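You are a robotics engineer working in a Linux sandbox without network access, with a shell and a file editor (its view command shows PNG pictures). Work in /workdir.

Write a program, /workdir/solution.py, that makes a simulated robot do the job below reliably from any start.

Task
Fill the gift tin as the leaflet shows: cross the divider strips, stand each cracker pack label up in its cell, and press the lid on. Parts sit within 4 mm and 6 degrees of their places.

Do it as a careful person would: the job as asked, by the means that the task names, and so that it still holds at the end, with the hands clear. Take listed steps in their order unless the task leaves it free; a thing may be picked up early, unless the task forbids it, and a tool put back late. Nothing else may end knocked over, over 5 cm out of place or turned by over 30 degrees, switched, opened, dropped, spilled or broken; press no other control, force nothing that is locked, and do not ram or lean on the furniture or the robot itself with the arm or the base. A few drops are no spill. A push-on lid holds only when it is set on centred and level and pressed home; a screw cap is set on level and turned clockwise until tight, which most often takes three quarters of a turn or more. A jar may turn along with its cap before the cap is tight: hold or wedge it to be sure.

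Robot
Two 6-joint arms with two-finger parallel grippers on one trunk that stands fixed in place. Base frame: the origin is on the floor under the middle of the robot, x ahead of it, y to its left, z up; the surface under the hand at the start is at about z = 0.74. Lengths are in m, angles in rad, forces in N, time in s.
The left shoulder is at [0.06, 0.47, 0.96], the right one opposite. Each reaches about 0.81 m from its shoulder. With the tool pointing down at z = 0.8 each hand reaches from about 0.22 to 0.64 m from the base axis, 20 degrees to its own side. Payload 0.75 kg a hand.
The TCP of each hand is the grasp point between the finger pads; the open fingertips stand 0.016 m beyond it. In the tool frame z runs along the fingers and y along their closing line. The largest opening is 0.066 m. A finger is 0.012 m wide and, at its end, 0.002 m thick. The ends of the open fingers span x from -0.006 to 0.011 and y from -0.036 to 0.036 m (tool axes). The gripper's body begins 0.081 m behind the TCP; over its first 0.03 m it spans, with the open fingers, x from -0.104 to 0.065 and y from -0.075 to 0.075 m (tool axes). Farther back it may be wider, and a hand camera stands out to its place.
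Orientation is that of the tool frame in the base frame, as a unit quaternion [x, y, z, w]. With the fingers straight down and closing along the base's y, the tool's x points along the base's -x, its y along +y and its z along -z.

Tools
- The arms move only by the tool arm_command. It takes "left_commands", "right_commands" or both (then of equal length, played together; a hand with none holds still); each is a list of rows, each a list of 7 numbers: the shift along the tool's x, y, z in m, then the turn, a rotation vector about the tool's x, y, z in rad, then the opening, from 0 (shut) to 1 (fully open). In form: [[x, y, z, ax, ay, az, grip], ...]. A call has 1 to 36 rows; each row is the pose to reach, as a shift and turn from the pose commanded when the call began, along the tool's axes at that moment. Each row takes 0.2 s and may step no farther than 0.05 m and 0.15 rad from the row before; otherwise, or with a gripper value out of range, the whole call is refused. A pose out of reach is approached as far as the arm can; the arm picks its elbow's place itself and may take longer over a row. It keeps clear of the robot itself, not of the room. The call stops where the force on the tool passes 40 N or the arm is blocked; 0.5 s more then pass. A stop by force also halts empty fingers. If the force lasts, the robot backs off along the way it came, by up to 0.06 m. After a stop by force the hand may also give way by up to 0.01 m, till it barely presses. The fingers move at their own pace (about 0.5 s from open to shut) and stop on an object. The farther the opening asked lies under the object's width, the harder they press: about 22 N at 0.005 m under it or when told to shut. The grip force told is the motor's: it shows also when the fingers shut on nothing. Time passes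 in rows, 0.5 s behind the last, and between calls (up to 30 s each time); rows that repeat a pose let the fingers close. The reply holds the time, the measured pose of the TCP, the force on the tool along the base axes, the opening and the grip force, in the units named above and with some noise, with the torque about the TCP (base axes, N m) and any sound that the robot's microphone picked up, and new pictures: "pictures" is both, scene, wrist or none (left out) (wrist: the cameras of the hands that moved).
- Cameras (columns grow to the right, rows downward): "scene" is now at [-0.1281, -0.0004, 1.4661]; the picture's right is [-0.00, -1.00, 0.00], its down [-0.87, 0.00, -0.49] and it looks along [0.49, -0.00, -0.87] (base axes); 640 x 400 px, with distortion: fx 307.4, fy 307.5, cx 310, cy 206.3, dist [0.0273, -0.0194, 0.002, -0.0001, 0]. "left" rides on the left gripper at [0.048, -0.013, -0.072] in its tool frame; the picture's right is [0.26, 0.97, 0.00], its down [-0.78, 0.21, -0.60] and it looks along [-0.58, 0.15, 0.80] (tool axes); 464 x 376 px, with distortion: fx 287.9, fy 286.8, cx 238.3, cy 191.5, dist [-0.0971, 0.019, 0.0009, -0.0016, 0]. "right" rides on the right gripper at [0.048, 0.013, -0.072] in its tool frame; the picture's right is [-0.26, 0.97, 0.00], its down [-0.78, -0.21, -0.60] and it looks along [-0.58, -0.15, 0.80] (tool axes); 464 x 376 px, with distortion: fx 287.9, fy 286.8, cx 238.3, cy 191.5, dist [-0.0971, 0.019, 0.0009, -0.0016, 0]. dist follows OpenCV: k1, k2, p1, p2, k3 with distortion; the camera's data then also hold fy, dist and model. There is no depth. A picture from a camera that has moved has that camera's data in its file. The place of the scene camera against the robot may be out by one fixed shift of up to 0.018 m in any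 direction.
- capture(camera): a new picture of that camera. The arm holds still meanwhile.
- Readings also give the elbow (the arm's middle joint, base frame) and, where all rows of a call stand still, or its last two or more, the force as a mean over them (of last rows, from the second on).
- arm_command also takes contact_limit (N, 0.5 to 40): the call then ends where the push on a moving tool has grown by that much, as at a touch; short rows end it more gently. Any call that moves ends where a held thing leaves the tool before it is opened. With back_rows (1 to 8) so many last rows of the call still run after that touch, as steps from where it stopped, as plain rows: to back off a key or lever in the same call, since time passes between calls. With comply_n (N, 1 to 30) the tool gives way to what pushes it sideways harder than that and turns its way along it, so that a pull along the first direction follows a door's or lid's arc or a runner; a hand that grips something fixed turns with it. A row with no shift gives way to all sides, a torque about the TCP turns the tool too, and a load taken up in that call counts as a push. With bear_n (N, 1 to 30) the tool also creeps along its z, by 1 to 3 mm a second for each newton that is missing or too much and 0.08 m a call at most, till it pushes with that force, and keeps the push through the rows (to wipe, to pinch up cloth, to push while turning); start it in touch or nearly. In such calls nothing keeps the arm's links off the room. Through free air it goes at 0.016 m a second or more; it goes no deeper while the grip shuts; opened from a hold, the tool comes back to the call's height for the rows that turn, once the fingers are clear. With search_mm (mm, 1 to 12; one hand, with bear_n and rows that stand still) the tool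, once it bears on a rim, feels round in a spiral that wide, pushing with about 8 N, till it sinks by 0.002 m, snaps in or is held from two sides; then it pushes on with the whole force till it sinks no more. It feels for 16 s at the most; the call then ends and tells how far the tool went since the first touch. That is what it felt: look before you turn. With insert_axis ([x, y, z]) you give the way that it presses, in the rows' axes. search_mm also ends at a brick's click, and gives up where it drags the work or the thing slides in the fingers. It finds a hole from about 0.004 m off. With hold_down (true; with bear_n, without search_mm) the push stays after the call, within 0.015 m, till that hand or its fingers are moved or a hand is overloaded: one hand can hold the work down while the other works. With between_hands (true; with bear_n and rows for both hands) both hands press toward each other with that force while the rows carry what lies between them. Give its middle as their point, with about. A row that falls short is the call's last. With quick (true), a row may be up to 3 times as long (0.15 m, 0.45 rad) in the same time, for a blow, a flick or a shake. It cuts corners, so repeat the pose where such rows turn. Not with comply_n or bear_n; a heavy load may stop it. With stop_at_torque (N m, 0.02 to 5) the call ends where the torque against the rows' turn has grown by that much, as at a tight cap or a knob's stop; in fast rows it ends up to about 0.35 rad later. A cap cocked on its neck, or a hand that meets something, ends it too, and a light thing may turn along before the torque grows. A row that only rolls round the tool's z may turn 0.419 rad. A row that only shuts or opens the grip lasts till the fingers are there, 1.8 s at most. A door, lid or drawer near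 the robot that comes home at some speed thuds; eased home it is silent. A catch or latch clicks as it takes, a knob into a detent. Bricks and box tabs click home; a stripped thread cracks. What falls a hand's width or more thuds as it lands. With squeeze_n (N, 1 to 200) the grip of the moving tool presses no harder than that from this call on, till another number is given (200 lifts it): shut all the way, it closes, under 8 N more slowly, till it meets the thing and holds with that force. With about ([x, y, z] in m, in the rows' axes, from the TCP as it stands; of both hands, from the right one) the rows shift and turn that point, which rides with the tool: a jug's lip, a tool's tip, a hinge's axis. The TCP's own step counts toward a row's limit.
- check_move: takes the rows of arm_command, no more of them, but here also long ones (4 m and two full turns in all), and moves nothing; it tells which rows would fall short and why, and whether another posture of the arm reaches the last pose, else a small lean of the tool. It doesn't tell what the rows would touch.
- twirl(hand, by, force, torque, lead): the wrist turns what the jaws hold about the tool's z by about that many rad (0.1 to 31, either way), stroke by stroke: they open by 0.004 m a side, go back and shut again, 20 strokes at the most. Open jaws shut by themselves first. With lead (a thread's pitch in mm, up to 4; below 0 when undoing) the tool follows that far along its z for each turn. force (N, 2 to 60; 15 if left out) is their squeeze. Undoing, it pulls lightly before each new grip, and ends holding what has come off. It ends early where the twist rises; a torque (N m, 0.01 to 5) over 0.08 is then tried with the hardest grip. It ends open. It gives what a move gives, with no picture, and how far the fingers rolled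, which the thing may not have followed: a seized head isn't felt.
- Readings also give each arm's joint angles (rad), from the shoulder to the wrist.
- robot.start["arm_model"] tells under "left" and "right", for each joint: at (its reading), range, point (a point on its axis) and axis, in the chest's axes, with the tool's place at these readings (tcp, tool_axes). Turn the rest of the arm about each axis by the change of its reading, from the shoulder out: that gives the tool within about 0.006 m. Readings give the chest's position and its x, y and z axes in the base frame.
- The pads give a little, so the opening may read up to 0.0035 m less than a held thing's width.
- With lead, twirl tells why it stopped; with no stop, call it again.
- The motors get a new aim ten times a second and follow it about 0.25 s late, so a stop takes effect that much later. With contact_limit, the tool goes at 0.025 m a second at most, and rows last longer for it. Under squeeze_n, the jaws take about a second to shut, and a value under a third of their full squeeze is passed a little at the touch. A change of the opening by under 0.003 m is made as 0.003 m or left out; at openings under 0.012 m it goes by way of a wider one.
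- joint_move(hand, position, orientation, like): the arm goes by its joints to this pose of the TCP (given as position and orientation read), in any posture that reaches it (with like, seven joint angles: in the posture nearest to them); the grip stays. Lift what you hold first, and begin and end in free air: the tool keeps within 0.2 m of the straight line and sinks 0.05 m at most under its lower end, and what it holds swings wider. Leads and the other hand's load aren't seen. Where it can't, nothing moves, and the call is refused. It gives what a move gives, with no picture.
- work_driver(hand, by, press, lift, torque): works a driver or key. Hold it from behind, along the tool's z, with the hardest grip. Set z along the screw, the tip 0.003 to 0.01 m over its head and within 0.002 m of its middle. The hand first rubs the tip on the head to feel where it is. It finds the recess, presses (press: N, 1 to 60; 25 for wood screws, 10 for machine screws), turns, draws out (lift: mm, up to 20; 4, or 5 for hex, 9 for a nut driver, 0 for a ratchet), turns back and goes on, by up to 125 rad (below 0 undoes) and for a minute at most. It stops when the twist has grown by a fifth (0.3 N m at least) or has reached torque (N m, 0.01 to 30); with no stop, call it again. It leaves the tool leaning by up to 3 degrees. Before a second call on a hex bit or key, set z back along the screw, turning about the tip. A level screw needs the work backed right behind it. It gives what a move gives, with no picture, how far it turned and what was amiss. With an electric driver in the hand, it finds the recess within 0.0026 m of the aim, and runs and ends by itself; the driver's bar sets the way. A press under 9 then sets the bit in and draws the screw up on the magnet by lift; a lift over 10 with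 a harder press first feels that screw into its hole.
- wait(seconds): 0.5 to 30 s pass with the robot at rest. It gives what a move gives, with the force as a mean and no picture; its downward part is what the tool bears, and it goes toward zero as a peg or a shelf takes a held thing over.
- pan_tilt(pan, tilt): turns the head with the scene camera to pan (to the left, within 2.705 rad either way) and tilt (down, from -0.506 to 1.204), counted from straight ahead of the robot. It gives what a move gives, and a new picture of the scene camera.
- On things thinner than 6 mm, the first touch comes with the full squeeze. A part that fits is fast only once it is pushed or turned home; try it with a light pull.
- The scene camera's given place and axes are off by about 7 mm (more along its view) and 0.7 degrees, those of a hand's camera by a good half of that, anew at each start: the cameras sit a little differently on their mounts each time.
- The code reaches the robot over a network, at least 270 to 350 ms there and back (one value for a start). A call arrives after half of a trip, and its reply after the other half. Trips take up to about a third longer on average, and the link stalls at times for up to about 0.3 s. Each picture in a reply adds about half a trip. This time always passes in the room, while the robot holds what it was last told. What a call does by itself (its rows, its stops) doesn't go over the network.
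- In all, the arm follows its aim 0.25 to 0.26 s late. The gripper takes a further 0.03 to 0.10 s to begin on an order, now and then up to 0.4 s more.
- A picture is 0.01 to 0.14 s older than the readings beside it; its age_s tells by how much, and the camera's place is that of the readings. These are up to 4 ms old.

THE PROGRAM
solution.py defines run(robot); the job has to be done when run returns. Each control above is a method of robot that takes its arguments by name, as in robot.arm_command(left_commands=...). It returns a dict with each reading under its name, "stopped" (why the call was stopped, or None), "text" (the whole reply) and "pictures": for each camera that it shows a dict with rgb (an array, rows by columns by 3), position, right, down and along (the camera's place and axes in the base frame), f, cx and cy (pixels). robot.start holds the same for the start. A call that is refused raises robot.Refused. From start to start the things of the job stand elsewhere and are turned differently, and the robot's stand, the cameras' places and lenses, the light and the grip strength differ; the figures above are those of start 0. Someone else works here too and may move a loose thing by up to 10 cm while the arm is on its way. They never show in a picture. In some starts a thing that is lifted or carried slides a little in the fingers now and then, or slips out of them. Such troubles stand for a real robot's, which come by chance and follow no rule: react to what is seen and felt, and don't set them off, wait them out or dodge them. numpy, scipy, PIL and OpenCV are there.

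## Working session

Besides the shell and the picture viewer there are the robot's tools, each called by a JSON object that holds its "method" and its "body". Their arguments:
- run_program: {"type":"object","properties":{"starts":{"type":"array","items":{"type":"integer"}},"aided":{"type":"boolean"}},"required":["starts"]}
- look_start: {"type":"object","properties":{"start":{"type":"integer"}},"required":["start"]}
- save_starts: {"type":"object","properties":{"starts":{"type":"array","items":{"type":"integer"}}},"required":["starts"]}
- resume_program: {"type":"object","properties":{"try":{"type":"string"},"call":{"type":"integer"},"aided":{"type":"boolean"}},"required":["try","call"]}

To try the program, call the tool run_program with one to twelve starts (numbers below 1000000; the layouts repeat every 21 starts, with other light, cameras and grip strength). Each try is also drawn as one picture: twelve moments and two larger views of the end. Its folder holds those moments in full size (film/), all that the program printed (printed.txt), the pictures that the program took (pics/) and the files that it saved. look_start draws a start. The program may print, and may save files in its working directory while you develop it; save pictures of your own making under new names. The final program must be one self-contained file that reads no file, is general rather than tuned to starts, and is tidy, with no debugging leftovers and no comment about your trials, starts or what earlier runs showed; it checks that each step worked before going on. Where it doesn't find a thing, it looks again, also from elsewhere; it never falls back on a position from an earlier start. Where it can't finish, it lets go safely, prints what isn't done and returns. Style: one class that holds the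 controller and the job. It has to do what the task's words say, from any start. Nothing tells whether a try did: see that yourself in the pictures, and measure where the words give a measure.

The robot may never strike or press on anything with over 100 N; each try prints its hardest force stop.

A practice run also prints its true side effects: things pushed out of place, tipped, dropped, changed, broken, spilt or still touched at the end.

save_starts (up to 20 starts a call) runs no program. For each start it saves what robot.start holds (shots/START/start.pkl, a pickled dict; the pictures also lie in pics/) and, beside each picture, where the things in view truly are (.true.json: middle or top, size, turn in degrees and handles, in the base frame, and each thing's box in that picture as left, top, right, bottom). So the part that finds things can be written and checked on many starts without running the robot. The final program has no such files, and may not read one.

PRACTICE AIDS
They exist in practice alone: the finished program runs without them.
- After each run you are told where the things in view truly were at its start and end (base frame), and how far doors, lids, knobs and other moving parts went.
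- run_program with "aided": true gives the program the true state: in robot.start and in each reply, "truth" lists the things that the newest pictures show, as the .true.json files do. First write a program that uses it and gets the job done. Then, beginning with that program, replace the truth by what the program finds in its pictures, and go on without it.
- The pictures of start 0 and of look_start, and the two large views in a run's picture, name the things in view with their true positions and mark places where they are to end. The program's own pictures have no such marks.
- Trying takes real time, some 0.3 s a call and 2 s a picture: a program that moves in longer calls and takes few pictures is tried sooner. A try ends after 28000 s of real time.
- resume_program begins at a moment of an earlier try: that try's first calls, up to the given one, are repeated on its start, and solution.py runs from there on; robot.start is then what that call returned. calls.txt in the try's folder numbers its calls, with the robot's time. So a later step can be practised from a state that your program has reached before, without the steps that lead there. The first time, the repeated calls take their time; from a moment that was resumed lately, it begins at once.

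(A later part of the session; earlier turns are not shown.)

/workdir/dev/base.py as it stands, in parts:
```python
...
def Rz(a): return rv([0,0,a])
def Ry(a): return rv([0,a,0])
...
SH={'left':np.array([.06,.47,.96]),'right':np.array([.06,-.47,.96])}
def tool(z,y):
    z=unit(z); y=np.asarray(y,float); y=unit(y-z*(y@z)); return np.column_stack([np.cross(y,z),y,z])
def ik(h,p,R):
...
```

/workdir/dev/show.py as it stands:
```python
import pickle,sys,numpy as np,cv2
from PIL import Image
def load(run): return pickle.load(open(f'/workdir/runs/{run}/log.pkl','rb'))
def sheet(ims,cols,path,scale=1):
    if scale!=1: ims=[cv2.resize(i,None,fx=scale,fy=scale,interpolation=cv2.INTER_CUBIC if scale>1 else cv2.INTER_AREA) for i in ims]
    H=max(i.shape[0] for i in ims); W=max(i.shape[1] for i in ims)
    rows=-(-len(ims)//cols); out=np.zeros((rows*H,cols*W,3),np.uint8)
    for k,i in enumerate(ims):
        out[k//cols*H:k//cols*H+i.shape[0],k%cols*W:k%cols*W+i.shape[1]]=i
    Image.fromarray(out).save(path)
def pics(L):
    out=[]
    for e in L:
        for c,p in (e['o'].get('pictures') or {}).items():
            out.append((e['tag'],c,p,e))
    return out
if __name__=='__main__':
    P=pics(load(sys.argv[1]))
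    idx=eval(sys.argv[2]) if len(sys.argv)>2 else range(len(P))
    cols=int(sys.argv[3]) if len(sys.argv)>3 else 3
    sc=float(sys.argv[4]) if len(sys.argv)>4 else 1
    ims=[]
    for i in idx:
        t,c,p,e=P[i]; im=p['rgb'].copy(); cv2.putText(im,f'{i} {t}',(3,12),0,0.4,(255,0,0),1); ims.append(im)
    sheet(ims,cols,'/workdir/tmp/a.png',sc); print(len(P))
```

```bash
cd /workdir; r=$(ls runs | tail -1); echo $r; cut -c1-190 runs/$r/printed.txt | head -62; python3 dev/show.py $r "range(3,15)" 3
```

```text
006_start5
           l t=2.1 cmd=[0.25 0.5  1.1 ] err=[4.4 0.4 0.9] rot=[-0.1 -0.3  0. ] F=[6.4, 0.7, 3.4] op=0.0659 gf=0.1 stop=None
           r t=5.0 cmd=[ 0.3  -0.3   1.05] err=[-2.  -1.7 -5.9] rot=[-1.   0.6  0.2] F=[-5.4, -3.8, -2.9] op=0.0659 gf=0.1 stop=None
t1 [ 0.348 -0.035  0.94 ] [ 0.  0. -1.] 0.551877703843886
t1         r t=7.7 cmd=[ 0.348 -0.035  0.94 ] err=[ 2.9 -4.1 -8.4] rot=[-1.3 -0.1  0.2] F=[-9.3, -15.8, -2.1] op=0.0659 gf=0.0 stop=None
t1 [ 0.348 -0.035  0.94 ] [ 0.  0. -1.] 0.551877703843886
t1         r t=9.3 cmd=[ 0.348 -0.035  0.94 ] err=[ 3.4 -4.4 -8.4] rot=[-1.4 -0.3  0.2] F=[-5.7, -8.7, 0.4] op=0.033 gf=0.0 stop=None
t1 [ 0.348 -0.035  0.94 ] [ 0.  0. -1.] 0.551877703843886
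t1         r t=11.0 cmd=[ 0.348 -0.035  0.94 ] err=[ 3.1 -4.2 -8.3] rot=[-1.4 -0.2  0.2] F=[-8.4, -12.1, -2.5] op=0.0 gf=26.0 stop=None
t2 [ 0.348 -0.005  0.87 ] [ 0.  0. -1.] 0.5579148680578427
t2         r t=12.7 cmd=[ 0.348 -0.005  0.87 ] err=[ 0.3 -7.8 -9.1] rot=[-1.9  0.1  0.2] F=[-8.3, -13.4, 1.3] op=0.0659 gf=0.1 stop=None
t3 [ 0.378 -0.005  0.83 ] [ 0.  0. -1.] 0.5676697983863506
t3         r t=14.3 cmd=[ 0.378 -0.005  0.83 ] err=[ 0.3 -7.8 -9.5] rot=[-1.8  0.1 -0.1] F=[-9.3, -14.6, 2.1] op=0.0659 gf=0.0 stop=None
t4 [ 0.378 -0.005  0.83 ] [ 0.  0. -1.] 0.5676697983863506
t4         r t=17.0 cmd=[ 0.378 -0.005  0.83 ] err=[ 1.7 -6.1 -9.4] rot=[-1.6 -0.  -0.1] F=[-12.5, -16.4, 0.2] op=0.0659 gf=0.0 stop=None
t5 [ 0.378 -0.005  0.83 ] [ 0.  0. -1.] 0.5676697983863506
t5         r t=19.6 cmd=[ 0.378 -0.005  0.83 ] err=[  1.9  -6.1 -10. ] rot=[-1.7 -0.1 -0.5] F=[-11.9, -16.1, 1.2] op=0.0659 gf=0.1 stop=None
t6 [0.378 0.025 0.83 ] [ 0.02  0.03 -1.  ] 0.5845336567986417
t6         r t=21.1 cmd=[0.378 0.025 0.83 ] err=[  0.4  -5.3 -10.3] rot=[-1.6 -0.1  0.3] F=[-12.8, -19.7, 0.2] op=0.0659 gf=0.0 stop=None
t6 [0.378 0.025 0.81 ] [ 0.02  0.03 -1.  ] 0.5824826135406141
t6         r t=22.5 cmd=[0.378 0.025 0.81 ] err=[ 2.  -4.1 -6.2] rot=[-1.4 -0.5 -0. ] F=[1.2, 1.2, 3.6] op=0.0461 gf=0.0 stop=None
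t7 [ 0.378 -0.035  0.89 ] [ 0.  0. -1.] 0.5543004600394988
t7         r t=24.4 cmd=[ 0.378 -0.035  0.89 ] err=[  1.4  -4.1 -20.7] rot=[-2.2  0.4  0. ] F=[12.7, 16.4, -1.9] op=0.0659 gf=0.1 stop=None
t8 [0.378 0.045 0.89 ] [ 0.09  0.15 -0.98] 0.5834012758603748
t8         r t=26.0 cmd=[0.378 0.045 0.89 ] err=[ 0.  -5.2 -9.8] rot=[-2.   0.   0.2] F=[-10.4, -16.6, 0.0] op=0.0659 gf=0.0 stop=None
t8 [0.378 0.025 0.89 ] [ 0.05  0.08 -1.  ] 0.5828330080215257
t8         r t=28.7 cmd=[0.378 0.025 0.89 ] err=[ -0.1  -3.6 -16.2] rot=[-1.7  0.1 -0.3] F=[7.2, 14.1, 1.2] op=0.0659 gf=0.0 stop=None
t8 [ 0.378 -0.005  0.89 ] [ 0.  0. -1.] 0.5781427159447743
t8         r t=31.3 cmd=[ 0.378 -0.005  0.89 ] err=[  0.9  -4.1 -23.6] rot=[-2.5  0.2  0.5] F=[13.1, 19.1, -1.9] op=0.0659 gf=0.0 stop=None
fr0        r t=32.5 cmd=[ 0.38  -0.005  0.89 ] err=[ -1.9  -4.9 -23.3] rot=[-2.7  0.4  0.5] F=[4.3, 6.5, -4.3] op=0.0659 gf=0.1 stop=None
fr0        r t=33.6 cmd=[ 0.382 -0.005  0.89 ] err=[ -1.7  -6.1 -22.2] rot=[-2.7  0.2  0.2] F=[-3.1, -4.9, -5.7] op=0.0659 gf=0.0 stop=None
fr0        r t=34.7 cmd=[ 0.384 -0.005  0.89 ] err=[ -1.6  -5.9 -19. ] rot=[-2.4  0.2  0.2] F=[-5.8, -8.6, -3.5] op=0.0659 gf=0.1 stop=None
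fr0        r t=35.8 cmd=[ 0.383 -0.005  0.89 ] err=[ -0.5  -5.6 -18.4] rot=[-2.3  0.1  0.2] F=[-5.6, -8.9, -4.1] op=0.0659 gf=0.0 stop=None
fr0        r t=36.9 cmd=[ 0.382 -0.005  0.89 ] err=[  0.5  -5.5 -18.2] rot=[-2.3  0.1  0.2] F=[7.0, 11.2, -0.4] op=0.0659 gf=0.0 stop=None
fr0        r t=37.9 cmd=[ 0.381 -0.005  0.89 ] err=[  1.4  -5.7 -18.6] rot=[-2.3  0.1  0.2] F=[11.5, 16.8, 1.1] op=0.0659 gf=0.1 stop=None
fr0        r t=39.0 cmd=[ 0.38  -0.005  0.89 ] err=[  1.4  -6.  -19.9] rot=[-2.5  0.2  0.2] F=[12.5, 17.6, 1.4] op=0.0659 gf=0.1 stop=None
fr0        r t=40.1 cmd=[ 0.378 -0.005  0.89 ] err=[  0.9  -6.2 -23.2] rot=[-2.7  0.4  0.3] F=[14.4, 22.3, -0.4] op=0.0659 gf=0.1 stop=None
fr0        r t=41.2 cmd=[ 0.376 -0.005  0.89 ] err=[  0.7  -6.6 -24.9] rot=[-2.8  0.5  0.3] F=[15.9, 22.9, -1.5] op=0.0659 gf=0.0 stop=None
fr0        r t=42.2 cmd=[ 0.374 -0.005  0.89 ] err=[  1.   -6.2 -24.9] rot=[-2.8  0.4  0.3] F=[16.7, 22.9, -2.2] op=0.0659 gf=0.0 stop=None
fr0        r t=43.3 cmd=[ 0.376 -0.005  0.89 ] err=[ -1.2  -6.2 -24.6] rot=[-2.8  0.4  0.3] F=[11.4, 18.4, -2.9] op=0.0659 gf=0.1 stop=None
fr0        r t=44.4 cmd=[ 0.378 -0.005  0.89 ] err=[ -3.  -6. -23.] rot=[-2.7  0.4  0.3] F=[-2.6, -3.1, -5.9] op=0.0659 gf=0.0 stop=None
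fr1        r t=45.5 cmd=[ 0.378 -0.003  0.89 ] err=[ -1.   -5.3 -16.2] rot=[-2.1  0.   0.3] F=[-7.0, -10.5, -3.4] op=0.0659 gf=0.1 stop=None
fr1        r t=46.6 cmd=[ 0.378 -0.001  0.89 ] err=[  0.5  -5.3 -10.8] rot=[-1.7 -0.2  0.2] F=[-11.5, -17.4, -2.2] op=0.0659 gf=0.0 stop=None
fr1        r t=47.7 cmd=[0.378 0.001 0.89 ] err=[ 1.6 -5.9 -9.9] rot=[-1.5 -0.4  0.2] F=[-12.4, -18.9, -2.1] op=0.0659 gf=0.1 stop=None
fr1        r t=48.7 cmd=[0.378 0.    0.89 ] err=[ 1.6 -4.8 -9.8] rot=[-1.5 -0.4  0.2] F=[-12.6, -17.6, -1.3] op=0.0659 gf=0.0 stop=None
fr1        r t=49.8 cmd=[ 0.378 -0.001  0.89 ] err=[  1.2  -4.  -10.5] rot=[-1.7 -0.2  0.2] F=[6.4, 8.4, 3.5] op=0.0659 gf=0.1 stop=None
fr1        r t=51.0 cmd=[ 0.378 -0.002  0.89 ] err=[  0.9  -3.2 -12.4] rot=[-1.8 -0.3  0.2] F=[6.4, 9.4, 3.2] op=0.0659 gf=0.1 stop=None
fr1        r t=52.0 cmd=[ 0.378 -0.003  0.89 ] err=[ -0.3  -4.1 -16.5] rot=[-2.2 -0.1  0.3] F=[9.4, 15.2, 1.9] op=0.0659 gf=0.1 stop=None
fr1        r t=53.2 cmd=[ 0.378 -0.005  0.89 ] err=[ -1.3  -3.7 -20.5] rot=[-2.5  0.2  0.3] F=[12.0, 19.4, 0.0] op=0.0659 gf=0.0 stop=None
fr1        r t=54.4 cmd=[ 0.378 -0.007  0.89 ] err=[ -1.   -4.7 -24.1] rot=[-2.8  0.4  0.3] F=[16.4, 23.1, -0.8] op=0.0659 gf=0.0 stop=None
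fr1        r t=55.4 cmd=[ 0.378 -0.009  0.89 ] err=[ -0.8  -4.5 -23.4] rot=[-2.8  0.4  0.2] F=[14.1, 21.6, -1.6] op=0.0659 gf=0.0 stop=None
fr1        r t=56.5 cmd=[ 0.378 -0.007  0.89 ] err=[ -0.7  -6.5 -23. ] rot=[-2.7  0.4  0.2] F=[-1.8, -3.1, -5.9] op=0.0659 gf=0.1 stop=None
fr1        r t=57.6 cmd=[ 0.378 -0.005  0.89 ] err=[  0.1  -6.8 -18.6] rot=[-2.3  0.1  0.2] F=[-4.9, -7.0, -4.3] op=0.0659 gf=0.1 stop=None
fr2        r t=58.7 cmd=[ 0.378 -0.005  0.892] err=[  0.   -7.3 -19.7] rot=[-2.5  0.2  0.2] F=[-3.6, -5.9, -4.2] op=0.0659 gf=0.1 stop=None
fr2        r t=59.8 cmd=[ 0.378 -0.005  0.894] err=[  0.5  -6.2 -19.4] rot=[-2.4  0.2  0.2] F=[-4.4, -7.3, -3.9] op=0.0659 gf=0.1 stop=None
fr2        r t=60.9 cmd=[ 0.378 -0.005  0.896] err=[  0.3  -6.5 -19.4] rot=[-2.4  0.2  0.2] F=[-5.2, -7.6, -4.4] op=0.0659 gf=0.1 stop=None
fr2        r t=62.0 cmd=[ 0.378 -0.005  0.895] err=[  0.4  -6.4 -18.1] rot=[-2.4  0.2  0.2] F=[-2.2, -3.9, -3.0] op=0.0659 gf=0.0 stop=None
fr2        r t=63.1 cmd=[ 0.378 -0.005  0.894] err=[  0.7  -6.1 -16.6] rot=[-2.4  0.2  0.2] F=[-2.1, -4.0, -2.1] op=0.0659 gf=0.1 stop=None
fr2        r t=64.2 cmd=[ 0.378 -0.005  0.893] err=[  0.8  -6.  -15.4] rot=[-2.3  0.1  0.2] F=[-1.4, -1.8, -1.9] op=0.0659 gf=0.0 stop=None
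fr2        r t=65.3 cmd=[ 0.378 -0.005  0.892] err=[  0.9  -5.7 -14.3] rot=[-2.3  0.   0.2] F=[-0.9, -1.2, 0.1] op=0.0659 gf=0.1 stop=None
fr2        r t=66.3 cmd=[ 0.378 -0.005  0.89 ] err=[  1.8  -4.6 -13.1] rot=[-1.9 -0.2  0.2] F=[7.5, 10.6, 2.0] op=0.0659 gf=0.0 stop=None
fr2        r t=67.4 cmd=[ 0.378 -0.005  0.888] err=[  1.9  -4.5 -11.9] rot=[-1.8 -0.3  0.2] F=[6.3, 9.9, 3.0] op=0.0659 gf=0.1 stop=None
fr2        r t=68.4 cmd=[ 0.378 -0.005  0.886] err=[  2.2  -4.1 -10.1] rot=[-1.7 -0.4  0.2] F=[5.1, 7.6, 3.3] op=0.0659 gf=0.1 stop=None
25
```

View /workdir/tmp/a.png

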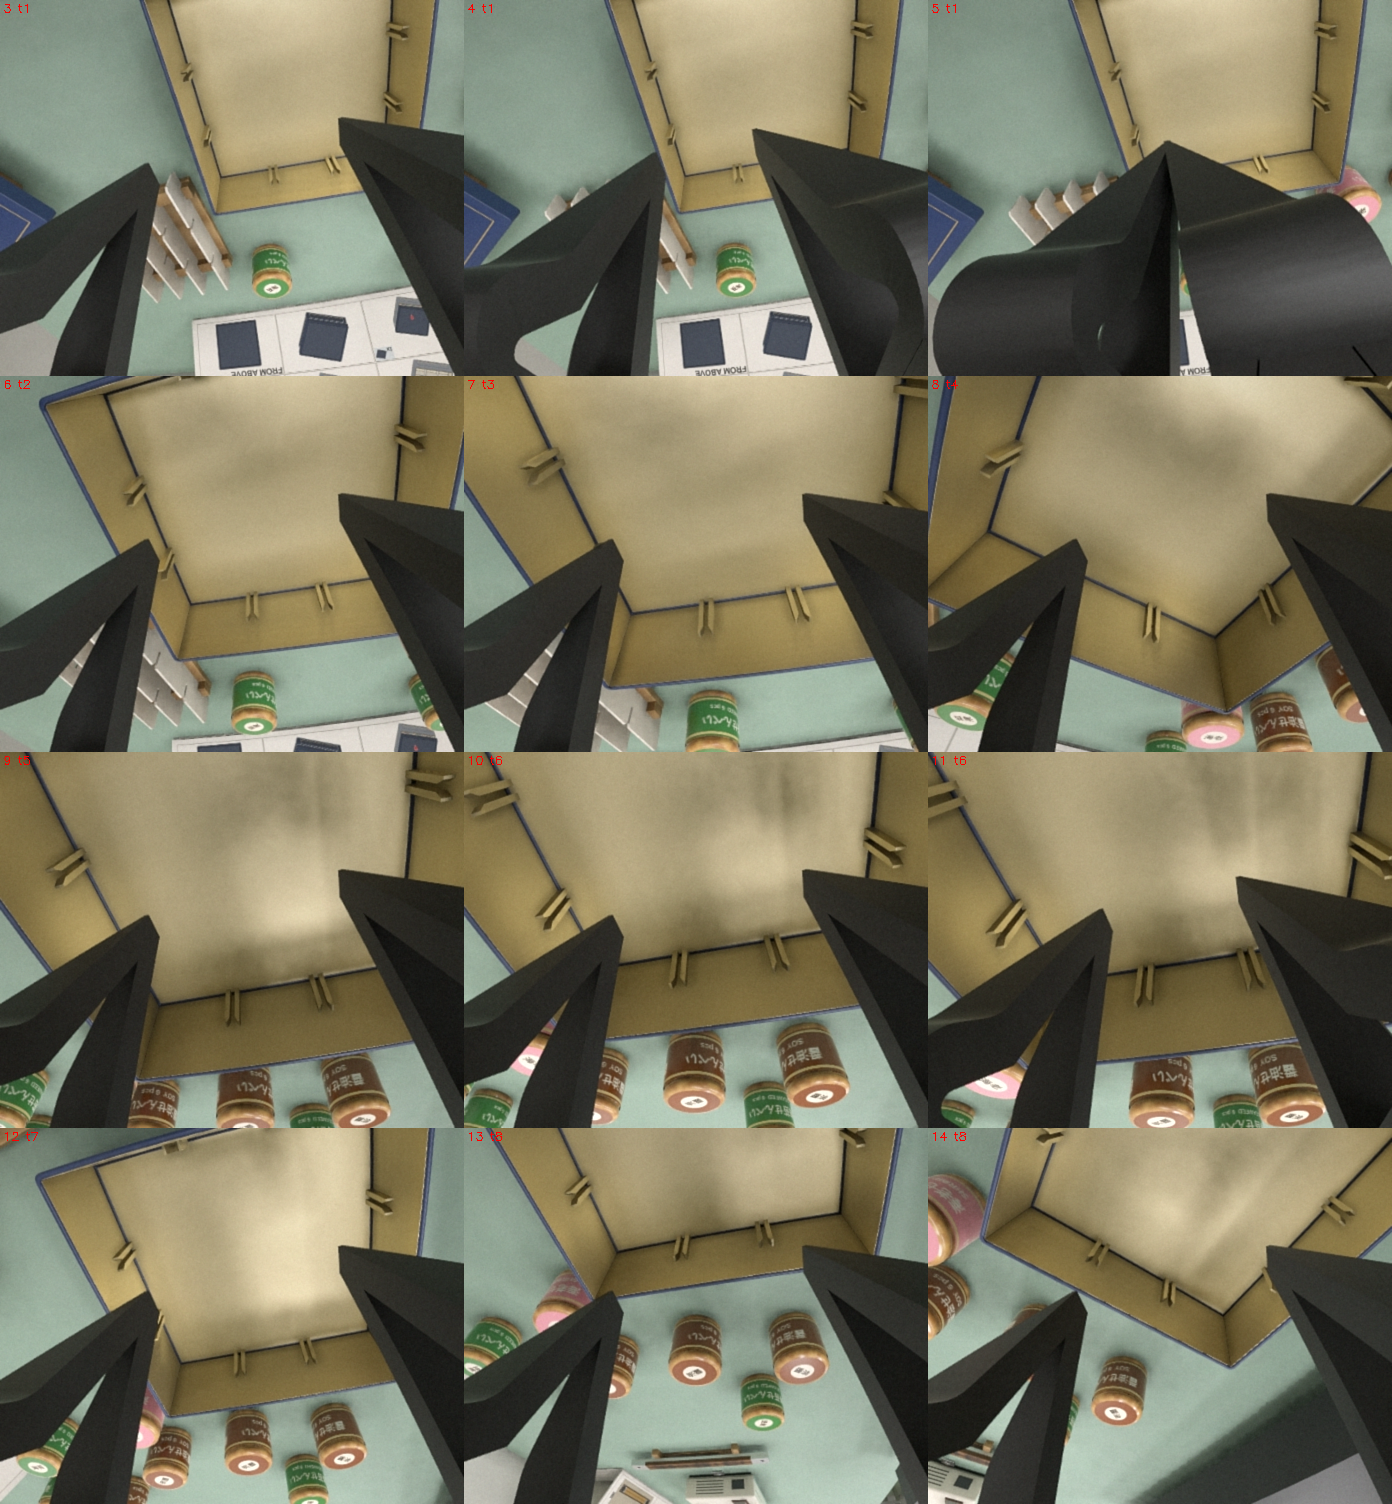

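```bash
cd /workdir; cat > tmp/an1.py <<'E'
import sys; sys.path.insert(0,'dev')
from show import *
from base import *
np.set_printoptions(linewidth=200,suppress=True,precision=1)
def fkj(h,q):
    s=1 if h=='right' else -1
    R1=Rz(s*q[0]); p=SH[h]; ax=[s*np.array([0,0,1.]),R1[:,1]]; pts=[p,p]
    e=p+R1@Ry(q[1]+0.1974)@np.array([0,0,0.3059]); ax.append(R1[:,1]); pts.append(e)
    R3=R1@Ry(q[1]+q[2]); w=e+0.3*R3[:,2]; ax.append(s*R3[:,2]); pts.append(w)
    R4=R3@Rz(s*q[3]); ax.append(R4[:,1]); pts.append(w)
    R5=R4@Ry(q[4]); ax.append(s*R5[:,2]); pts.append(w)
    R=R5@Rz(s*q[5]); t=w+0.2*R[:,2]
    J=np.array([np.r_[np.cross(a,t-b),a] for a,b in zip(ax,pts)]).T
    return t,R,J,e,w
if __name__=='__main__':
  L=load(sys.argv[1]); prev=None
  for e in L[2:int(sys.argv[2])]:
    h='right'; o=e['o']
    qc=ik(h,*e['cmd'][h])[0]
    qm=ik(h,np.array(o[h+'_position']),Ro.from_quat(o[h+'_orientation']).as_matrix())[0]
    if qc is None or qm is None: continue
    qc=np.delete(qc,2); qm=np.delete(qm,2); qr=np.delete(o[h+'_joint angles'],2)
    J=fkj(h,qr)[2]; tau=J.T@np.r_[o[h+'_force'],o[h+'_torque']]
    if prev is not None: print(f"{e['tag']:5s}",'dqc',(qc-prev)*1000,'err',(qc-qr)*1000,'tau',np.round(tau,2).tolist())
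    prev=qc
E
python3 tmp/an1.py 006_start5 45
```

```text
t1    dqc [ 369.7  835.4 -790.5    0.   -44.8  369.7] err [  3.  -13.9  -7.6  14.    2.1   5. ] tau [-0.55, 1.34, 4.64, -0.11, 3.36, -0.03]
t1    dqc [0. 0. 0. 0. 0. 0.] err [  3.  -13.9  -5.6  17.    2.1   5. ] tau [-0.08, -0.02, 2.22, 0.06, 1.97, 0.0]
t1    dqc [0. 0. 0. 0. 0. 0.] err [  3.  -13.9  -5.6  16.    2.1   5. ] tau [0.14, 1.41, 3.88, -0.03, 2.62, -0.03]
t2    dqc [  30.3  158.3  -49.6    0.  -108.7   30.3] err [  2.3  -6.6 -20.2  16.   -2.5   4.3] tau [-0.04, 1.14, 4.15, -0.09, 3.43, -0.03]
t3    dqc [-45.3 117.9 -87.1   0.  -30.8 -45.3] err [  2.   -9.7 -15.3  16.   -3.4  -1. ] tau [-0.38, 1.6, 4.56, -0.17, 3.82, -0.01]
t4    dqc [   0.     0.     0.     0.     0.  -785.4] err [  2.  -16.7  -4.3  17.   -3.4  -2.4] tau [0.51, 2.47, 5.32, 0.11, 3.8, -0.0]
t5    dqc [   0.     0.     0.     0.     0.  -785.4] err [  2.  -18.7  -1.3  19.   -5.4  -7.8] tau [0.37, 1.82, 4.86, 0.07, 3.68, -0.05]
t6    dqc [  28.8   93.7 -181.6    0.    47.9   29.2] err [  1.8 -14.1 -11.9  16.    0.5   5.3] tau [0.0, 2.88, 5.53, -0.03, 4.36, -0.03]
t6    dqc [  0.   21.7  25.1   0.  -46.8   0. ] err [ -0.2 -14.4   5.3  19.   -5.3  -3.7] tau [-0.19, -2.06, -1.2, 0.02, -0.04, -0.02]
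t7    dqc [ -60.2 -286.3  273.5   -0.    52.8  -60.6] err [  0.5 -40.8   2.8  17.    3.5  -3.3] tau [-0.2, -1.19, -5.29, -0.21, -4.48, -0.02]
t8    dqc [  78.1  158.5 -284.7   -0.   -53.8   85.3] err [ -1.4 -15.3  -2.8  19.  -13.3   2.1] tau [0.04, 1.86, 4.59, -0.01, 4.15, -0.03]
t8    dqc [ -17.9   -7.6    6.9   -0.    80.7 -809.5] err [ -2.2 -22.9  -9.9  17.    6.4  -8.4] tau [0.91, -1.98, -3.85, 0.39, -3.07, 0.05]
t8    dqc [-28.8 -30.4  54.1   0.   76.3 755.6] err [ -3.  -42.2  -2.8  23.    5.7   4.2] tau [0.07, -1.44, -5.26, -0.01, -4.96, -0.01]
fr0   dqc [ -2.9   6.5 -12.3   0.    5.8  -2.9] err [ -5.9 -34.7 -15.1  23.    5.4   1.3] tau [0.1, 1.36, -0.92, 0.05, -1.91, -0.0]
fr0   dqc [ -2.9   6.7 -12.6   0.    5.9  -2.9] err [ -3.9 -28.  -24.7  23.   10.4  -1.7] tau [-0.19, 3.43, 2.72, 0.04, 0.81, 0.04]
fr0   dqc [ -2.9   6.8 -12.9   0.    6.1  -2.9] err [ -4.8 -21.2 -26.6  23.   11.4  -2.6] tau [-0.11, 2.54, 3.08, 0.01, 1.69, 0.01]
fr0   dqc [ 1.4 -3.4  6.5  0.  -3.1  1.4] err [ -3.3 -24.6 -18.1  23.    8.4  -1.1] tau [-0.35, 2.96, 3.35, -0.03, 1.79, 0.06]
fr0   dqc [ 1.5 -3.4  6.4  0.  -3.   1.5] err [ -1.9 -28.  -11.7  23.    5.4   0.3] tau [0.41, -0.74, -2.74, 0.12, -2.43, -0.01]
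fr0   dqc [ 1.5 -3.4  6.3  0.  -3.   1.5] err [ -0.4 -29.4  -7.4  23.    2.4   1.8] tau [0.17, -2.1, -4.72, 0.03, -3.74, -0.05]
fr0   dqc [ 1.5 -3.3  6.3  0.  -2.9  1.5] err [ -0.9 -32.7  -6.1  23.    2.4   3.3] tau [-0.08, -2.45, -5.17, -0.05, -4.02, -0.02]
fr0   dqc [ 2.9 -6.5 12.3  0.  -5.8  2.9] err [  1.  -39.2  -6.8  23.    1.7   2.2] tau [0.51, -1.95, -5.87, 0.14, -4.99, 0.01]
fr0   dqc [ 2.9 -6.4 12.   0.  -5.6  2.9] err [ -0.1 -40.6  -8.9  23.    3.    3.1] tau [-0.02, -1.5, -5.94, -0.04, -5.26, -0.02]
fr0   dqc [ 2.9 -6.2 11.7  0.  -5.5  2.9] err [ -0.1 -40.8  -7.1  23.    2.6   3.1] tau [-0.44, -1.16, -5.9, -0.2, -5.38, -0.01]
fr0   dqc [ -2.9   6.2 -11.7   0.    5.5  -2.9] err [ -3.1 -34.6 -20.9  23.   10.    0.1] tau [0.59, -0.3, -4.25, 0.19, -4.2, -0.02]
fr0   dqc [ -2.9   6.4 -12.    0.    5.6  -2.9] err [ -6.  -27.2 -28.8  23.   12.7  -2.8] tau [0.23, 3.32, 2.33, 0.11, 0.41, -0.0]
fr1   dqc [  2.    9.6 -18.    0.    8.5   2. ] err [ -4.  -17.7 -24.9  23.   10.1  -0.8] tau [-0.07, 2.7, 3.64, 0.0, 2.2, -0.02]
fr1   dqc [  2.    9.8 -18.6   0.    8.8   2. ] err [ -2.   -7.8 -23.5  23.   10.9   1.2] tau [-0.24, 2.62, 5.09, 0.03, 3.84, 0.04]
fr1   dqc [  2.   10.2 -19.2   0.    9.1   2. ] err [ -0.1  -5.7 -23.7  23.    9.    3.1] tau [-0.23, 2.69, 5.39, -0.05, 4.2, -0.03]
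fr1   dqc [-1.  -5.1  9.7  0.  -4.6 -1. ] err [ -1.  -10.8 -12.   23.    4.4   2.2] tau [0.26, 2.13, 4.91, 0.15, 3.99, -0.01]
fr1   dqc [-1.  -5.   9.5  0.  -4.5 -1. ] err [ -2.  -15.8  -6.5  23.   -0.1   1.2] tau [-0.32, -2.5, -3.09, -0.13, -1.77, 0.02]
fr1   dqc [-1.  -5.   9.4  0.  -4.4 -1. ] err [ -3.  -20.8  -2.1  23.    0.5   0.2] tau [0.02, -2.41, -3.2, -0.08, -1.93, 0.0]
fr1   dqc [-1.  -4.9  9.2  0.  -4.3 -1. ] err [ -4.  -25.7  -8.9  23.    3.1  -0.8] tau [0.43, -2.28, -4.35, 0.15, -3.22, 0.04]
fr1   dqc [-2.  -9.6 18.   0.  -8.5 -2. ] err [ -6.  -35.2  -4.8  23.   -0.3  -2.8] tau [0.55, -1.73, -5.02, 0.16, -4.2, 0.05]
fr1   dqc [-2.  -9.3 17.5  0.  -8.2 -2. ] err [ -5.  -41.5  -4.4  23.   -1.5  -1.8] tau [-0.23, -1.93, -6.26, -0.12, -5.36, 0.03]
fr1   dqc [-2.  -9.1 17.   0.  -7.9 -2. ] err [ -5.1 -41.6  -1.4  23.   -0.5  -1.9] tau [0.38, -1.23, -5.47, 0.12, -4.88, 0.02]
fr1   dqc [  2.    9.1 -17.    0.    7.9   2. ] err [ -3.  -32.5 -18.4  23.    7.5   0.2] tau [-0.21, 3.34, 2.29, -0.02, 0.39, 0.06]
fr1   dqc [  2.    9.3 -17.5   0.    8.2   2. ] err [ -1.  -23.2 -21.8  23.    6.7   2.2] tau [0.05, 2.83, 2.94, 0.06, 1.34, -0.02]
fr2   dqc [ 0.  -0.9 -5.   0.   5.9  0. ] err [ -1.  -24.1 -23.9  23.    9.6   2.2] tau [-0.18, 2.65, 2.55, -0.03, 1.05, -0.04]
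fr2   dqc [ 0.  -0.8 -5.1  0.   6.   0. ] err [ -1.  -22.9 -22.   23.   10.5   2.2] tau [-0.26, 2.6, 2.82, -0.09, 1.37, -0.04]
fr2   dqc [ 0.  -0.8 -5.2  0.   6.  -0. ] err [ -1.  -23.7 -20.2  23.    7.5   2.2] tau [-0.05, 2.95, 3.14, -0.0, 1.53, 0.02]
fr2   dqc [ 0.   0.4  2.6  0.  -3.   0. ] err [ -1.  -23.3 -17.6  23.    4.5   2.2] tau [-0.24, 1.99, 1.85, -0.03, 0.81, 0.01]
fr2   dqc [ 0.   0.4  2.6  0.  -3.   0. ] err [ -1.  -22.9 -15.   23.    1.5   2.2] tau [-0.29, 1.63, 1.73, -0.06, 0.96, -0.02]
```

```bash
cd /workdir; python3 - <<'E'
import sys; sys.path.insert(0,'dev')
from show import *
P=pics(load('006_start5'))
c=lambda i,y,x:P[i][2]['rgb'][y:y+110,x:x+110].copy()
sheet([c(9,0,354),c(7,30,40),c(9,200,190),c(6,0,20),c(11,130,30),c(10,0,0)],3,'tmp/a.png',4.4)
E
```

```text
(no output)
```

View /workdir/tmp/a.png

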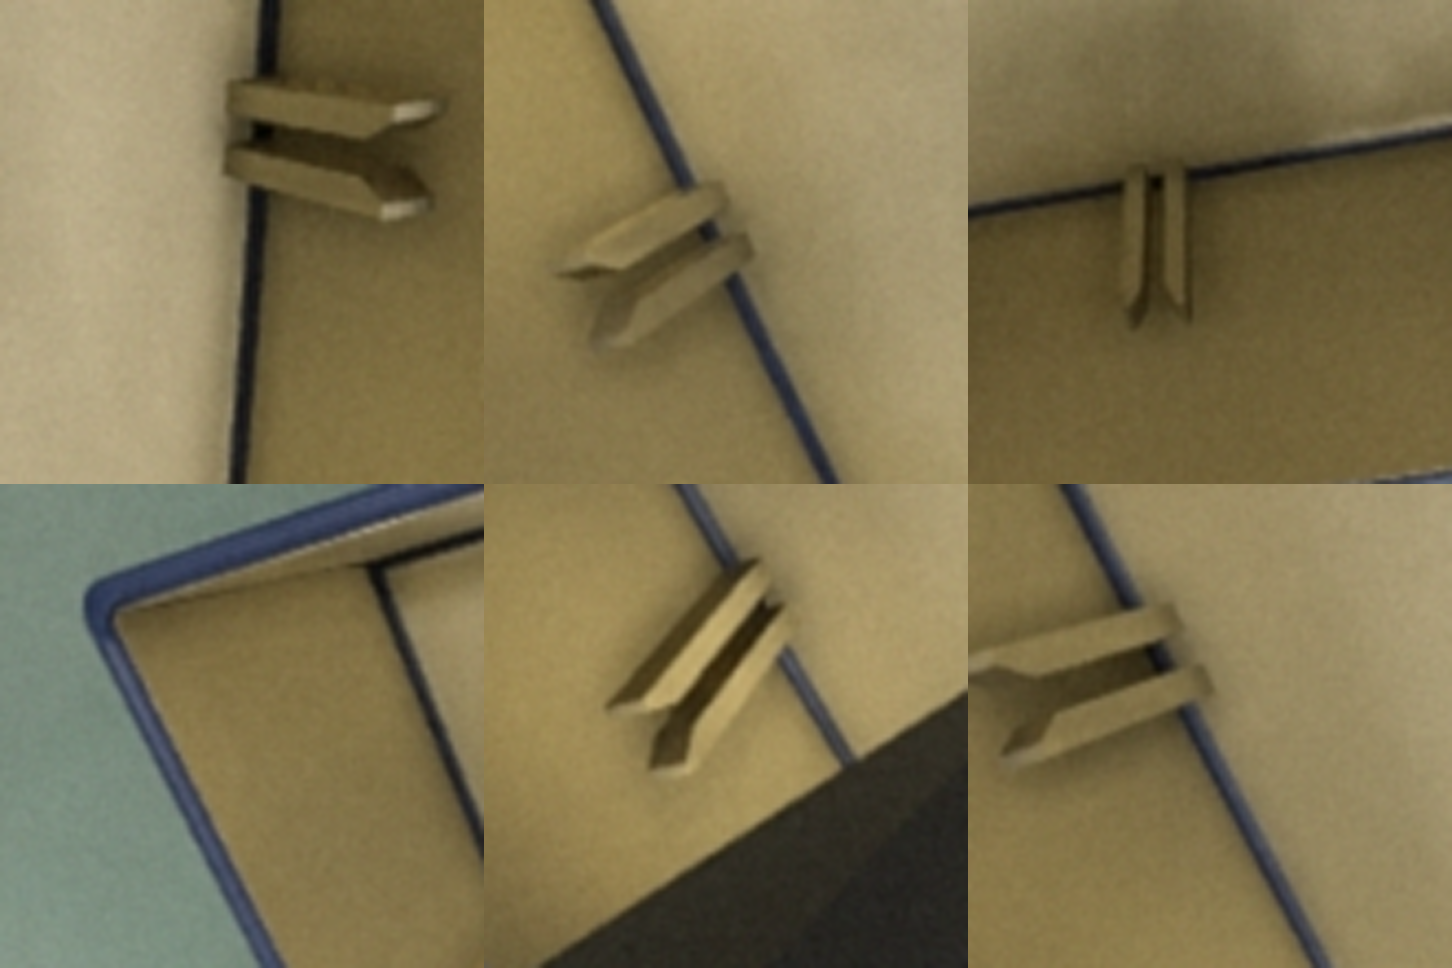

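```bash
cd /workdir; cat > dev/vis.py <<'E'
import numpy as np, cv2
from scipy.spatial.transform import Rotation as Ro
from scipy.optimize import least_squares
def frame(R=None,p=(0,0,0)):
    T=np.eye(4)
    if R is not None: T[:3,:3]=R
    T[:3,3]=p; return T
def carry(T,P): return np.asarray(P)@T[:3,:3].T+T[:3,3]
def twist(x): return frame(Ro.from_rotvec(x[3:6]).as_matrix(),x[:3])
def untwist(T): return np.r_[T[:3,3],Ro.from_matrix(T[:3,:3]).as_rotvec()]
inv=np.linalg.inv
class View:
    def __init__(s,pic):
        s.rgb=pic['rgb'].astype(np.float32)
        R=np.column_stack([pic['right'],pic['down'],pic['along']])
        s.pose=frame(Ro.from_matrix(R).as_matrix(),pic['position'])
        s.f=np.array([pic['f'],pic['fy']]); s.c=np.array([pic['cx'],pic['cy']]); s.dist=np.array(pic['dist'],float)
        s.K=np.array([[s.f[0],0,s.c[0]],[0,s.f[1],s.c[1]],[0,0,1]])
    def pixels(s,P):
        z=np.maximum(P[...,2],1e-3); x=P[...,0]/z; y=P[...,1]/z
        k1,k2,p1,p2,k3=s.dist; r=np.minimum(x*x+y*y,2.0); g=1+r*(k1+r*(k2+r*k3))
        return np.stack([x*g+2*p1*x*y+p2*(r+2*x*x),y*g+p1*(r+2*y*y)+2*p2*x*y],-1)*s.f+s.c
    def rays(s,uv):
        uv=np.asarray(uv,float); n=cv2.undistortPointsIter(uv.reshape(-1,1,2),s.K,s.dist,None,None,(3,30,1e-9)).reshape(uv.shape)
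        return np.concatenate([n,np.ones(n.shape[:-1]+(1,))],-1)
    def inside(s,uv,m=2):
        h,w=s.rgb.shape[:2]; return (uv[...,0]>m)&(uv[...,1]>m)&(uv[...,0]<w-1-m)&(uv[...,1]<h-1-m)
def sample(img,uv):
    return cv2.remap(img,uv[...,0].astype(np.float32),uv[...,1].astype(np.float32),cv2.INTER_LINEAR,borderMode=cv2.BORDER_REPLICATE)
def draw(v,T,P,im=None,col=(255,0,0),sc=2):
    if im is None: im=cv2.resize(v.rgb.astype(np.uint8),None,fx=sc,fy=sc,interpolation=cv2.INTER_CUBIC)
    Q=carry(T,P); uv=v.pixels(Q)
    for (u,w),q in zip(uv,Q):
        if q[2]>0.005 and abs(u)<2000 and abs(w)<2000: cv2.circle(im,(int(((u+.5)*sc-.5)*16),int(((w+.5)*sc-.5)*16)),12,col,-1,cv2.LINE_AA,4)
    return im
E
cat > tmp/tin1.py <<'E'
import sys; sys.path.insert(0,'dev')
from show import *
from base import Rz
from vis import *
from scipy.ndimage import gaussian_filter1d as gf
np.set_printoptions(linewidth=200,suppress=True,precision=2)
def model(d):
    b,zf,a,H=d; X=[];D=[];K=[]
    t=np.linspace(-.078,.078,27)
    for k in range(4):
        R=Rz(k*np.pi/2)
        tt=t[np.abs(np.abs(t)-.029)>.009]
        X.append(np.c_[tt*0+b,tt,tt*0+zf]@R.T); D.append(np.tile(R[:,1],(len(tt),1))); K+=[0]*len(tt)
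        X.append(np.c_[t*0+a,t,t*0+H]@R.T); D.append(np.tile(R[:,1],(len(t),1))); K+=[1]*len(t)
    return np.vstack(X),np.vstack(D),np.array(K)
def match(v,T,d,reach):
    X,D,K=model(d); eye=inv(T)[:3,3]
    uv=v.pixels(carry(T,X)); t=v.pixels(carry(T,X+D*1e-3))-uv; t/=np.linalg.norm(t,axis=1)[:,None]; n=np.c_[t[:,1],-t[:,0]]
    ok=v.inside(uv,4)&(carry(T,X)[:,2]>.02)
    hit=X+(eye-X)*((.064-X[:,2])/(eye[2]-X[:,2]))[:,None]
    ok&=(K==1)|(np.abs(hit[:,:2]).max(1)<.084)
    out=np.cross(D,[0,0,1]); ok&=(K==0)|((out@eye)<.080)
    s=np.arange(-reach-4,reach+4.1,.5); G=uv[:,None]+s[None,:,None]*n[:,None]
    c=sample(v.rgb[...,0]-v.rgb[...,2]*.7,G); fm=sample(v.fm,G)
    r=np.where((K==0)[:,None],gf(c,3,order=2)*12,gf(c,2,order=1)*4)
    r[fm>0.1]=0; r[:,:8]=0; r[:,-8:]=0
    i=r.argmax(1); j=np.arange(len(i)); i=np.clip(i,1,len(s)-2); a,b,c2=r[j,i-1],r[j,i],r[j,i+1]
    off=s[i]+.25*(a-c2)/np.minimum(a-2*b+c2,-1e-6)
    ok&=(b>12)&(a>0)&(c2>0)&(sample(v.fm,uv[None])[0]<.1)
    return np.where(ok)[0],(uv+off[:,None]*n)[ok],n[ok]
def fit(v,T,d):
    for reach in (30,20,10,5,3,3):
        idx,q,n=match(v,T,d,reach); X=model(d)[0][idx]
        f=lambda x:np.r_[((v.pixels(carry(T@twist(x),X))-q)*n).sum(1),x/[.01,.01,.01,.1,.1,.1]*.3]
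        r=least_squares(f,np.zeros(6),loss='cauchy',f_scale=max(.4,reach/8),x_scale=[1,1,1,10,10,10]); T=T@twist(r.x)
    return T,idx,q,n,np.median(np.abs(r.fun))
if __name__=='__main__':
  V=[]
  d=np.array([.0870,.002,.0875,.064])
  for run,ids,c,yaw in (('006_start5',range(3,16),(.378,-.005,.74),-3),('005_start2',[10],(.484,.036,.74),0)):
    P=pics(load(run)); W=frame(Rz(np.radians(yaw)),c)
    for i in ids:
        v=View(P[i][2]); g=cv2.GaussianBlur(v.rgb,(0,0),1); v.fm=cv2.dilate(cv2.morphologyEx(((g.max(2)<80)&(np.ptp(g,axis=2)<18)).astype(np.float32),cv2.MORPH_OPEN,np.ones((7,7))),np.ones((9,9)))
        v.W=W; v.T=inv(v.pose)@W; v.e=P[i][3]; V.append(v)
  for it in range(3):
    M=[]
    for v in V:
        v.T,idx,q,n,e=fit(v,v.T,d); M.append((idx,q,n)); v.err=e
    def f(x):
        dd=[x[0],x[1],d[2],d[3]]; X=model(dd)[0]
        return np.concatenate([((v.pixels(carry(v.T@twist(x[2+6*k:8+6*k]),X[m[0]]))-m[1])*m[2]).sum(1) for k,(v,m) in enumerate(zip(V,M))])
    r=least_squares(f,np.r_[d[:2],np.zeros(6*len(V))],loss='cauchy',f_scale=.4); d[:2]=r.x[:2]; print(d*1000,np.median(np.abs(r.fun)))
  ims=[]
  for v,m in zip(V,M):
    true=v.W@inv(v.T); o=v.e['o']; tool=frame(Ro.from_quat(o['right_orientation']).as_matrix(),o['right_position'])
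    tt=true@inv(v.pose)@tool
    print(v.e['tag'],len(m[0]),round(v.err,2),'tcp err',(tt[:3,3]-tool[:3,3])*1000,'rot',np.degrees(untwist(tt@inv(tool))[3:]),'in tool',np.degrees(untwist(inv(tool)@tt)[3:]))
    ims.append(draw(v,v.T,model(d)[0][m[0]],sc=1))
  sheet(ims[:12],4,'tmp/a.png',.8)
  pickle.dump((V,d),open('tmp/tinV.pkl','wb'))
E
python3 tmp/tin1.py
```

```text
[86.17  5.68 87.5  64.  ] 0.06714473725527816
[86.28  5.39 87.5  64.  ] 0.07051610703481395
[86.29  5.39 87.5  64.  ] 0.06983920819437861
t1 105 0.06 tcp err [-3.56 -3.51  2.25] rot [ 0.57  1.   -0.56] in tool [-0.57  1.01  0.54]
t1 96 0.04 tcp err [-3.61 -3.4   2.38] rot [ 0.6   0.96 -0.56] in tool [-0.6   0.97  0.54]
t1 88 0.06 tcp err [-3.94 -3.46  2.4 ] rot [ 0.61  0.92 -0.56] in tool [-0.61  0.93  0.54]
t2 101 0.07 tcp err [-4.25 -3.24  1.77] rot [ 0.57  0.86 -0.6 ] in tool [-0.57  0.88  0.57]
t3 68 0.05 tcp err [-3.56 -2.91  1.49] rot [ 0.52  0.89 -0.68] in tool [-0.52  0.91  0.65]
t4 79 0.08 tcp err [-1.62 -4.49  1.4 ] rot [ 0.41  1.03 -0.6 ] in tool [-1.03  0.45  0.57]
t5 69 0.07 tcp err [ 0.62 -4.77  1.2 ] rot [ 0.37  0.98 -0.59] in tool [-1.   -0.36  0.56]
t6 57 0.07 tcp err [ 0.44 -4.32  1.22] rot [ 0.33  0.96 -0.56] in tool [-0.96 -0.32  0.57]
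t6 45 0.09 tcp err [ 0.11 -3.91  0.95] rot [ 0.12  0.71 -0.78] in tool [-0.71 -0.1   0.79]
t7 102 0.1 tcp err [ 0.79 -4.12  1.88] rot [ 0.2   1.01 -0.56] in tool [-1.03 -0.2   0.52]
t8 84 0.06 tcp err [ 0.81 -3.21  1.53] rot [ 0.21  1.2  -0.37] in tool [-1.14 -0.16  0.53]
t8 92 0.07 tcp err [ 2.1  -1.56  1.83] rot [-0.02  1.01 -0.45] in tool [-0.73 -0.66  0.5 ]
t8 91 0.08 tcp err [ 0.72 -3.92  1.95] rot [ 0.19  1.04 -0.44] in tool [-1.05 -0.2   0.39]
tin 78 0.04 tcp err [ 0.73 -0.47  7.25] rot [ 0.13  0.28 -1.25] in tool [-0.42 -0.06  1.22]
```

```bash
cd /workdir; cat > tmp/tin2.py <<'E'
import sys; sys.path.insert(0,'dev')
from show import *
from base import Rz
from vis import *
V,d=pickle.load(open('tmp/tinV.pkl','rb'))
def rect(v,T,o,ex,ey,xs,ys,res=.1,grid=5):
    x=np.arange(*xs,res); y=np.arange(*ys,res)[::-1]
    P=(np.array(o)+x[None,:,None]*np.array(ex)+y[:,None,None]*np.array(ey))/1000
    uv=v.pixels(carry(T,P)).astype(np.float32)
    im=np.clip(cv2.remap(v.rgb,uv[...,0],uv[...,1],cv2.INTER_CUBIC)*1.3,0,255).astype(np.uint8)
    for g in range(int(np.ceil(xs[0]/grid))*grid,int(xs[1]),grid):
        u=int(round((g-xs[0])/res)); im[::6,u]=(255,0,0); cv2.putText(im,str(g),(u+1,10),0,.35,(255,255,255))
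    for g in range(int(np.ceil(ys[0]/grid))*grid,int(ys[1]),grid):
        u=len(y)-1-int(round((g-ys[0])/res)); im[u,::6]=(255,0,0); cv2.putText(im,str(g),(0,u-1),0,.35,(255,255,255))
    return im
if __name__=='__main__':
  ims=[]
  for v in V: print(np.round(inv(v.T)[:3,3]*1000))
  ims.append(rect(V[3],V[3].T,[0,0,64],[1,0,0],[0,1,0],(-98,-62),(-98,-58)))
  ims.append(rect(V[9],V[9].T,[0,0,64],[1,0,0],[0,1,0],(62,98),(-98,-58)))
  ims.append(rect(V[13],V[13].T,[0,0,64],[1,0,0],[0,1,0],(-98,-62),(-98,-58)))
  ims.append(rect(V[4],V[4].T,[0,0,33],[1,0,0],[0,1,0],(-48,-12),(-98,-58)))
  for i,dep in ((4,83),(8,83)):
    v=V[i]
    if i==4:
        ims.append(rect(v,v.T,[dep,0,0],[0,1,0],[0,0,1],(-47,-11),(-2,42)))
        ims.append(rect(v,v.T,[0,-dep,0],[1,0,0],[0,0,1],(11,47),(-2,42)))
    else:
        ims.append(rect(v,v.T,[0,dep,0],[1,0,0],[0,0,1],(11,47),(-2,42)))
        ims.append(rect(V[6],V[6].T,[-dep,0,0],[0,1,0],[0,0,1],(11,47),(-2,42)))
  sheet(ims,4,'tmp/a.png')
E
python3 tmp/tin2.py
```

```text
[-75. -28. 266.]
[-75. -28. 266.]
[-76. -28. 266.]
[-80.  -1. 195.]
[-49.   1. 154.]
[-39. -36. 155.]
[ -5. -58. 154.]
[-10. -30. 152.]
[-10. -28. 136.]
[ -4. -84. 205.]
[-15. -16. 206.]
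[ 27. -21. 206.]
[ -6. -54. 202.]
[-88. -88. 241.]
```

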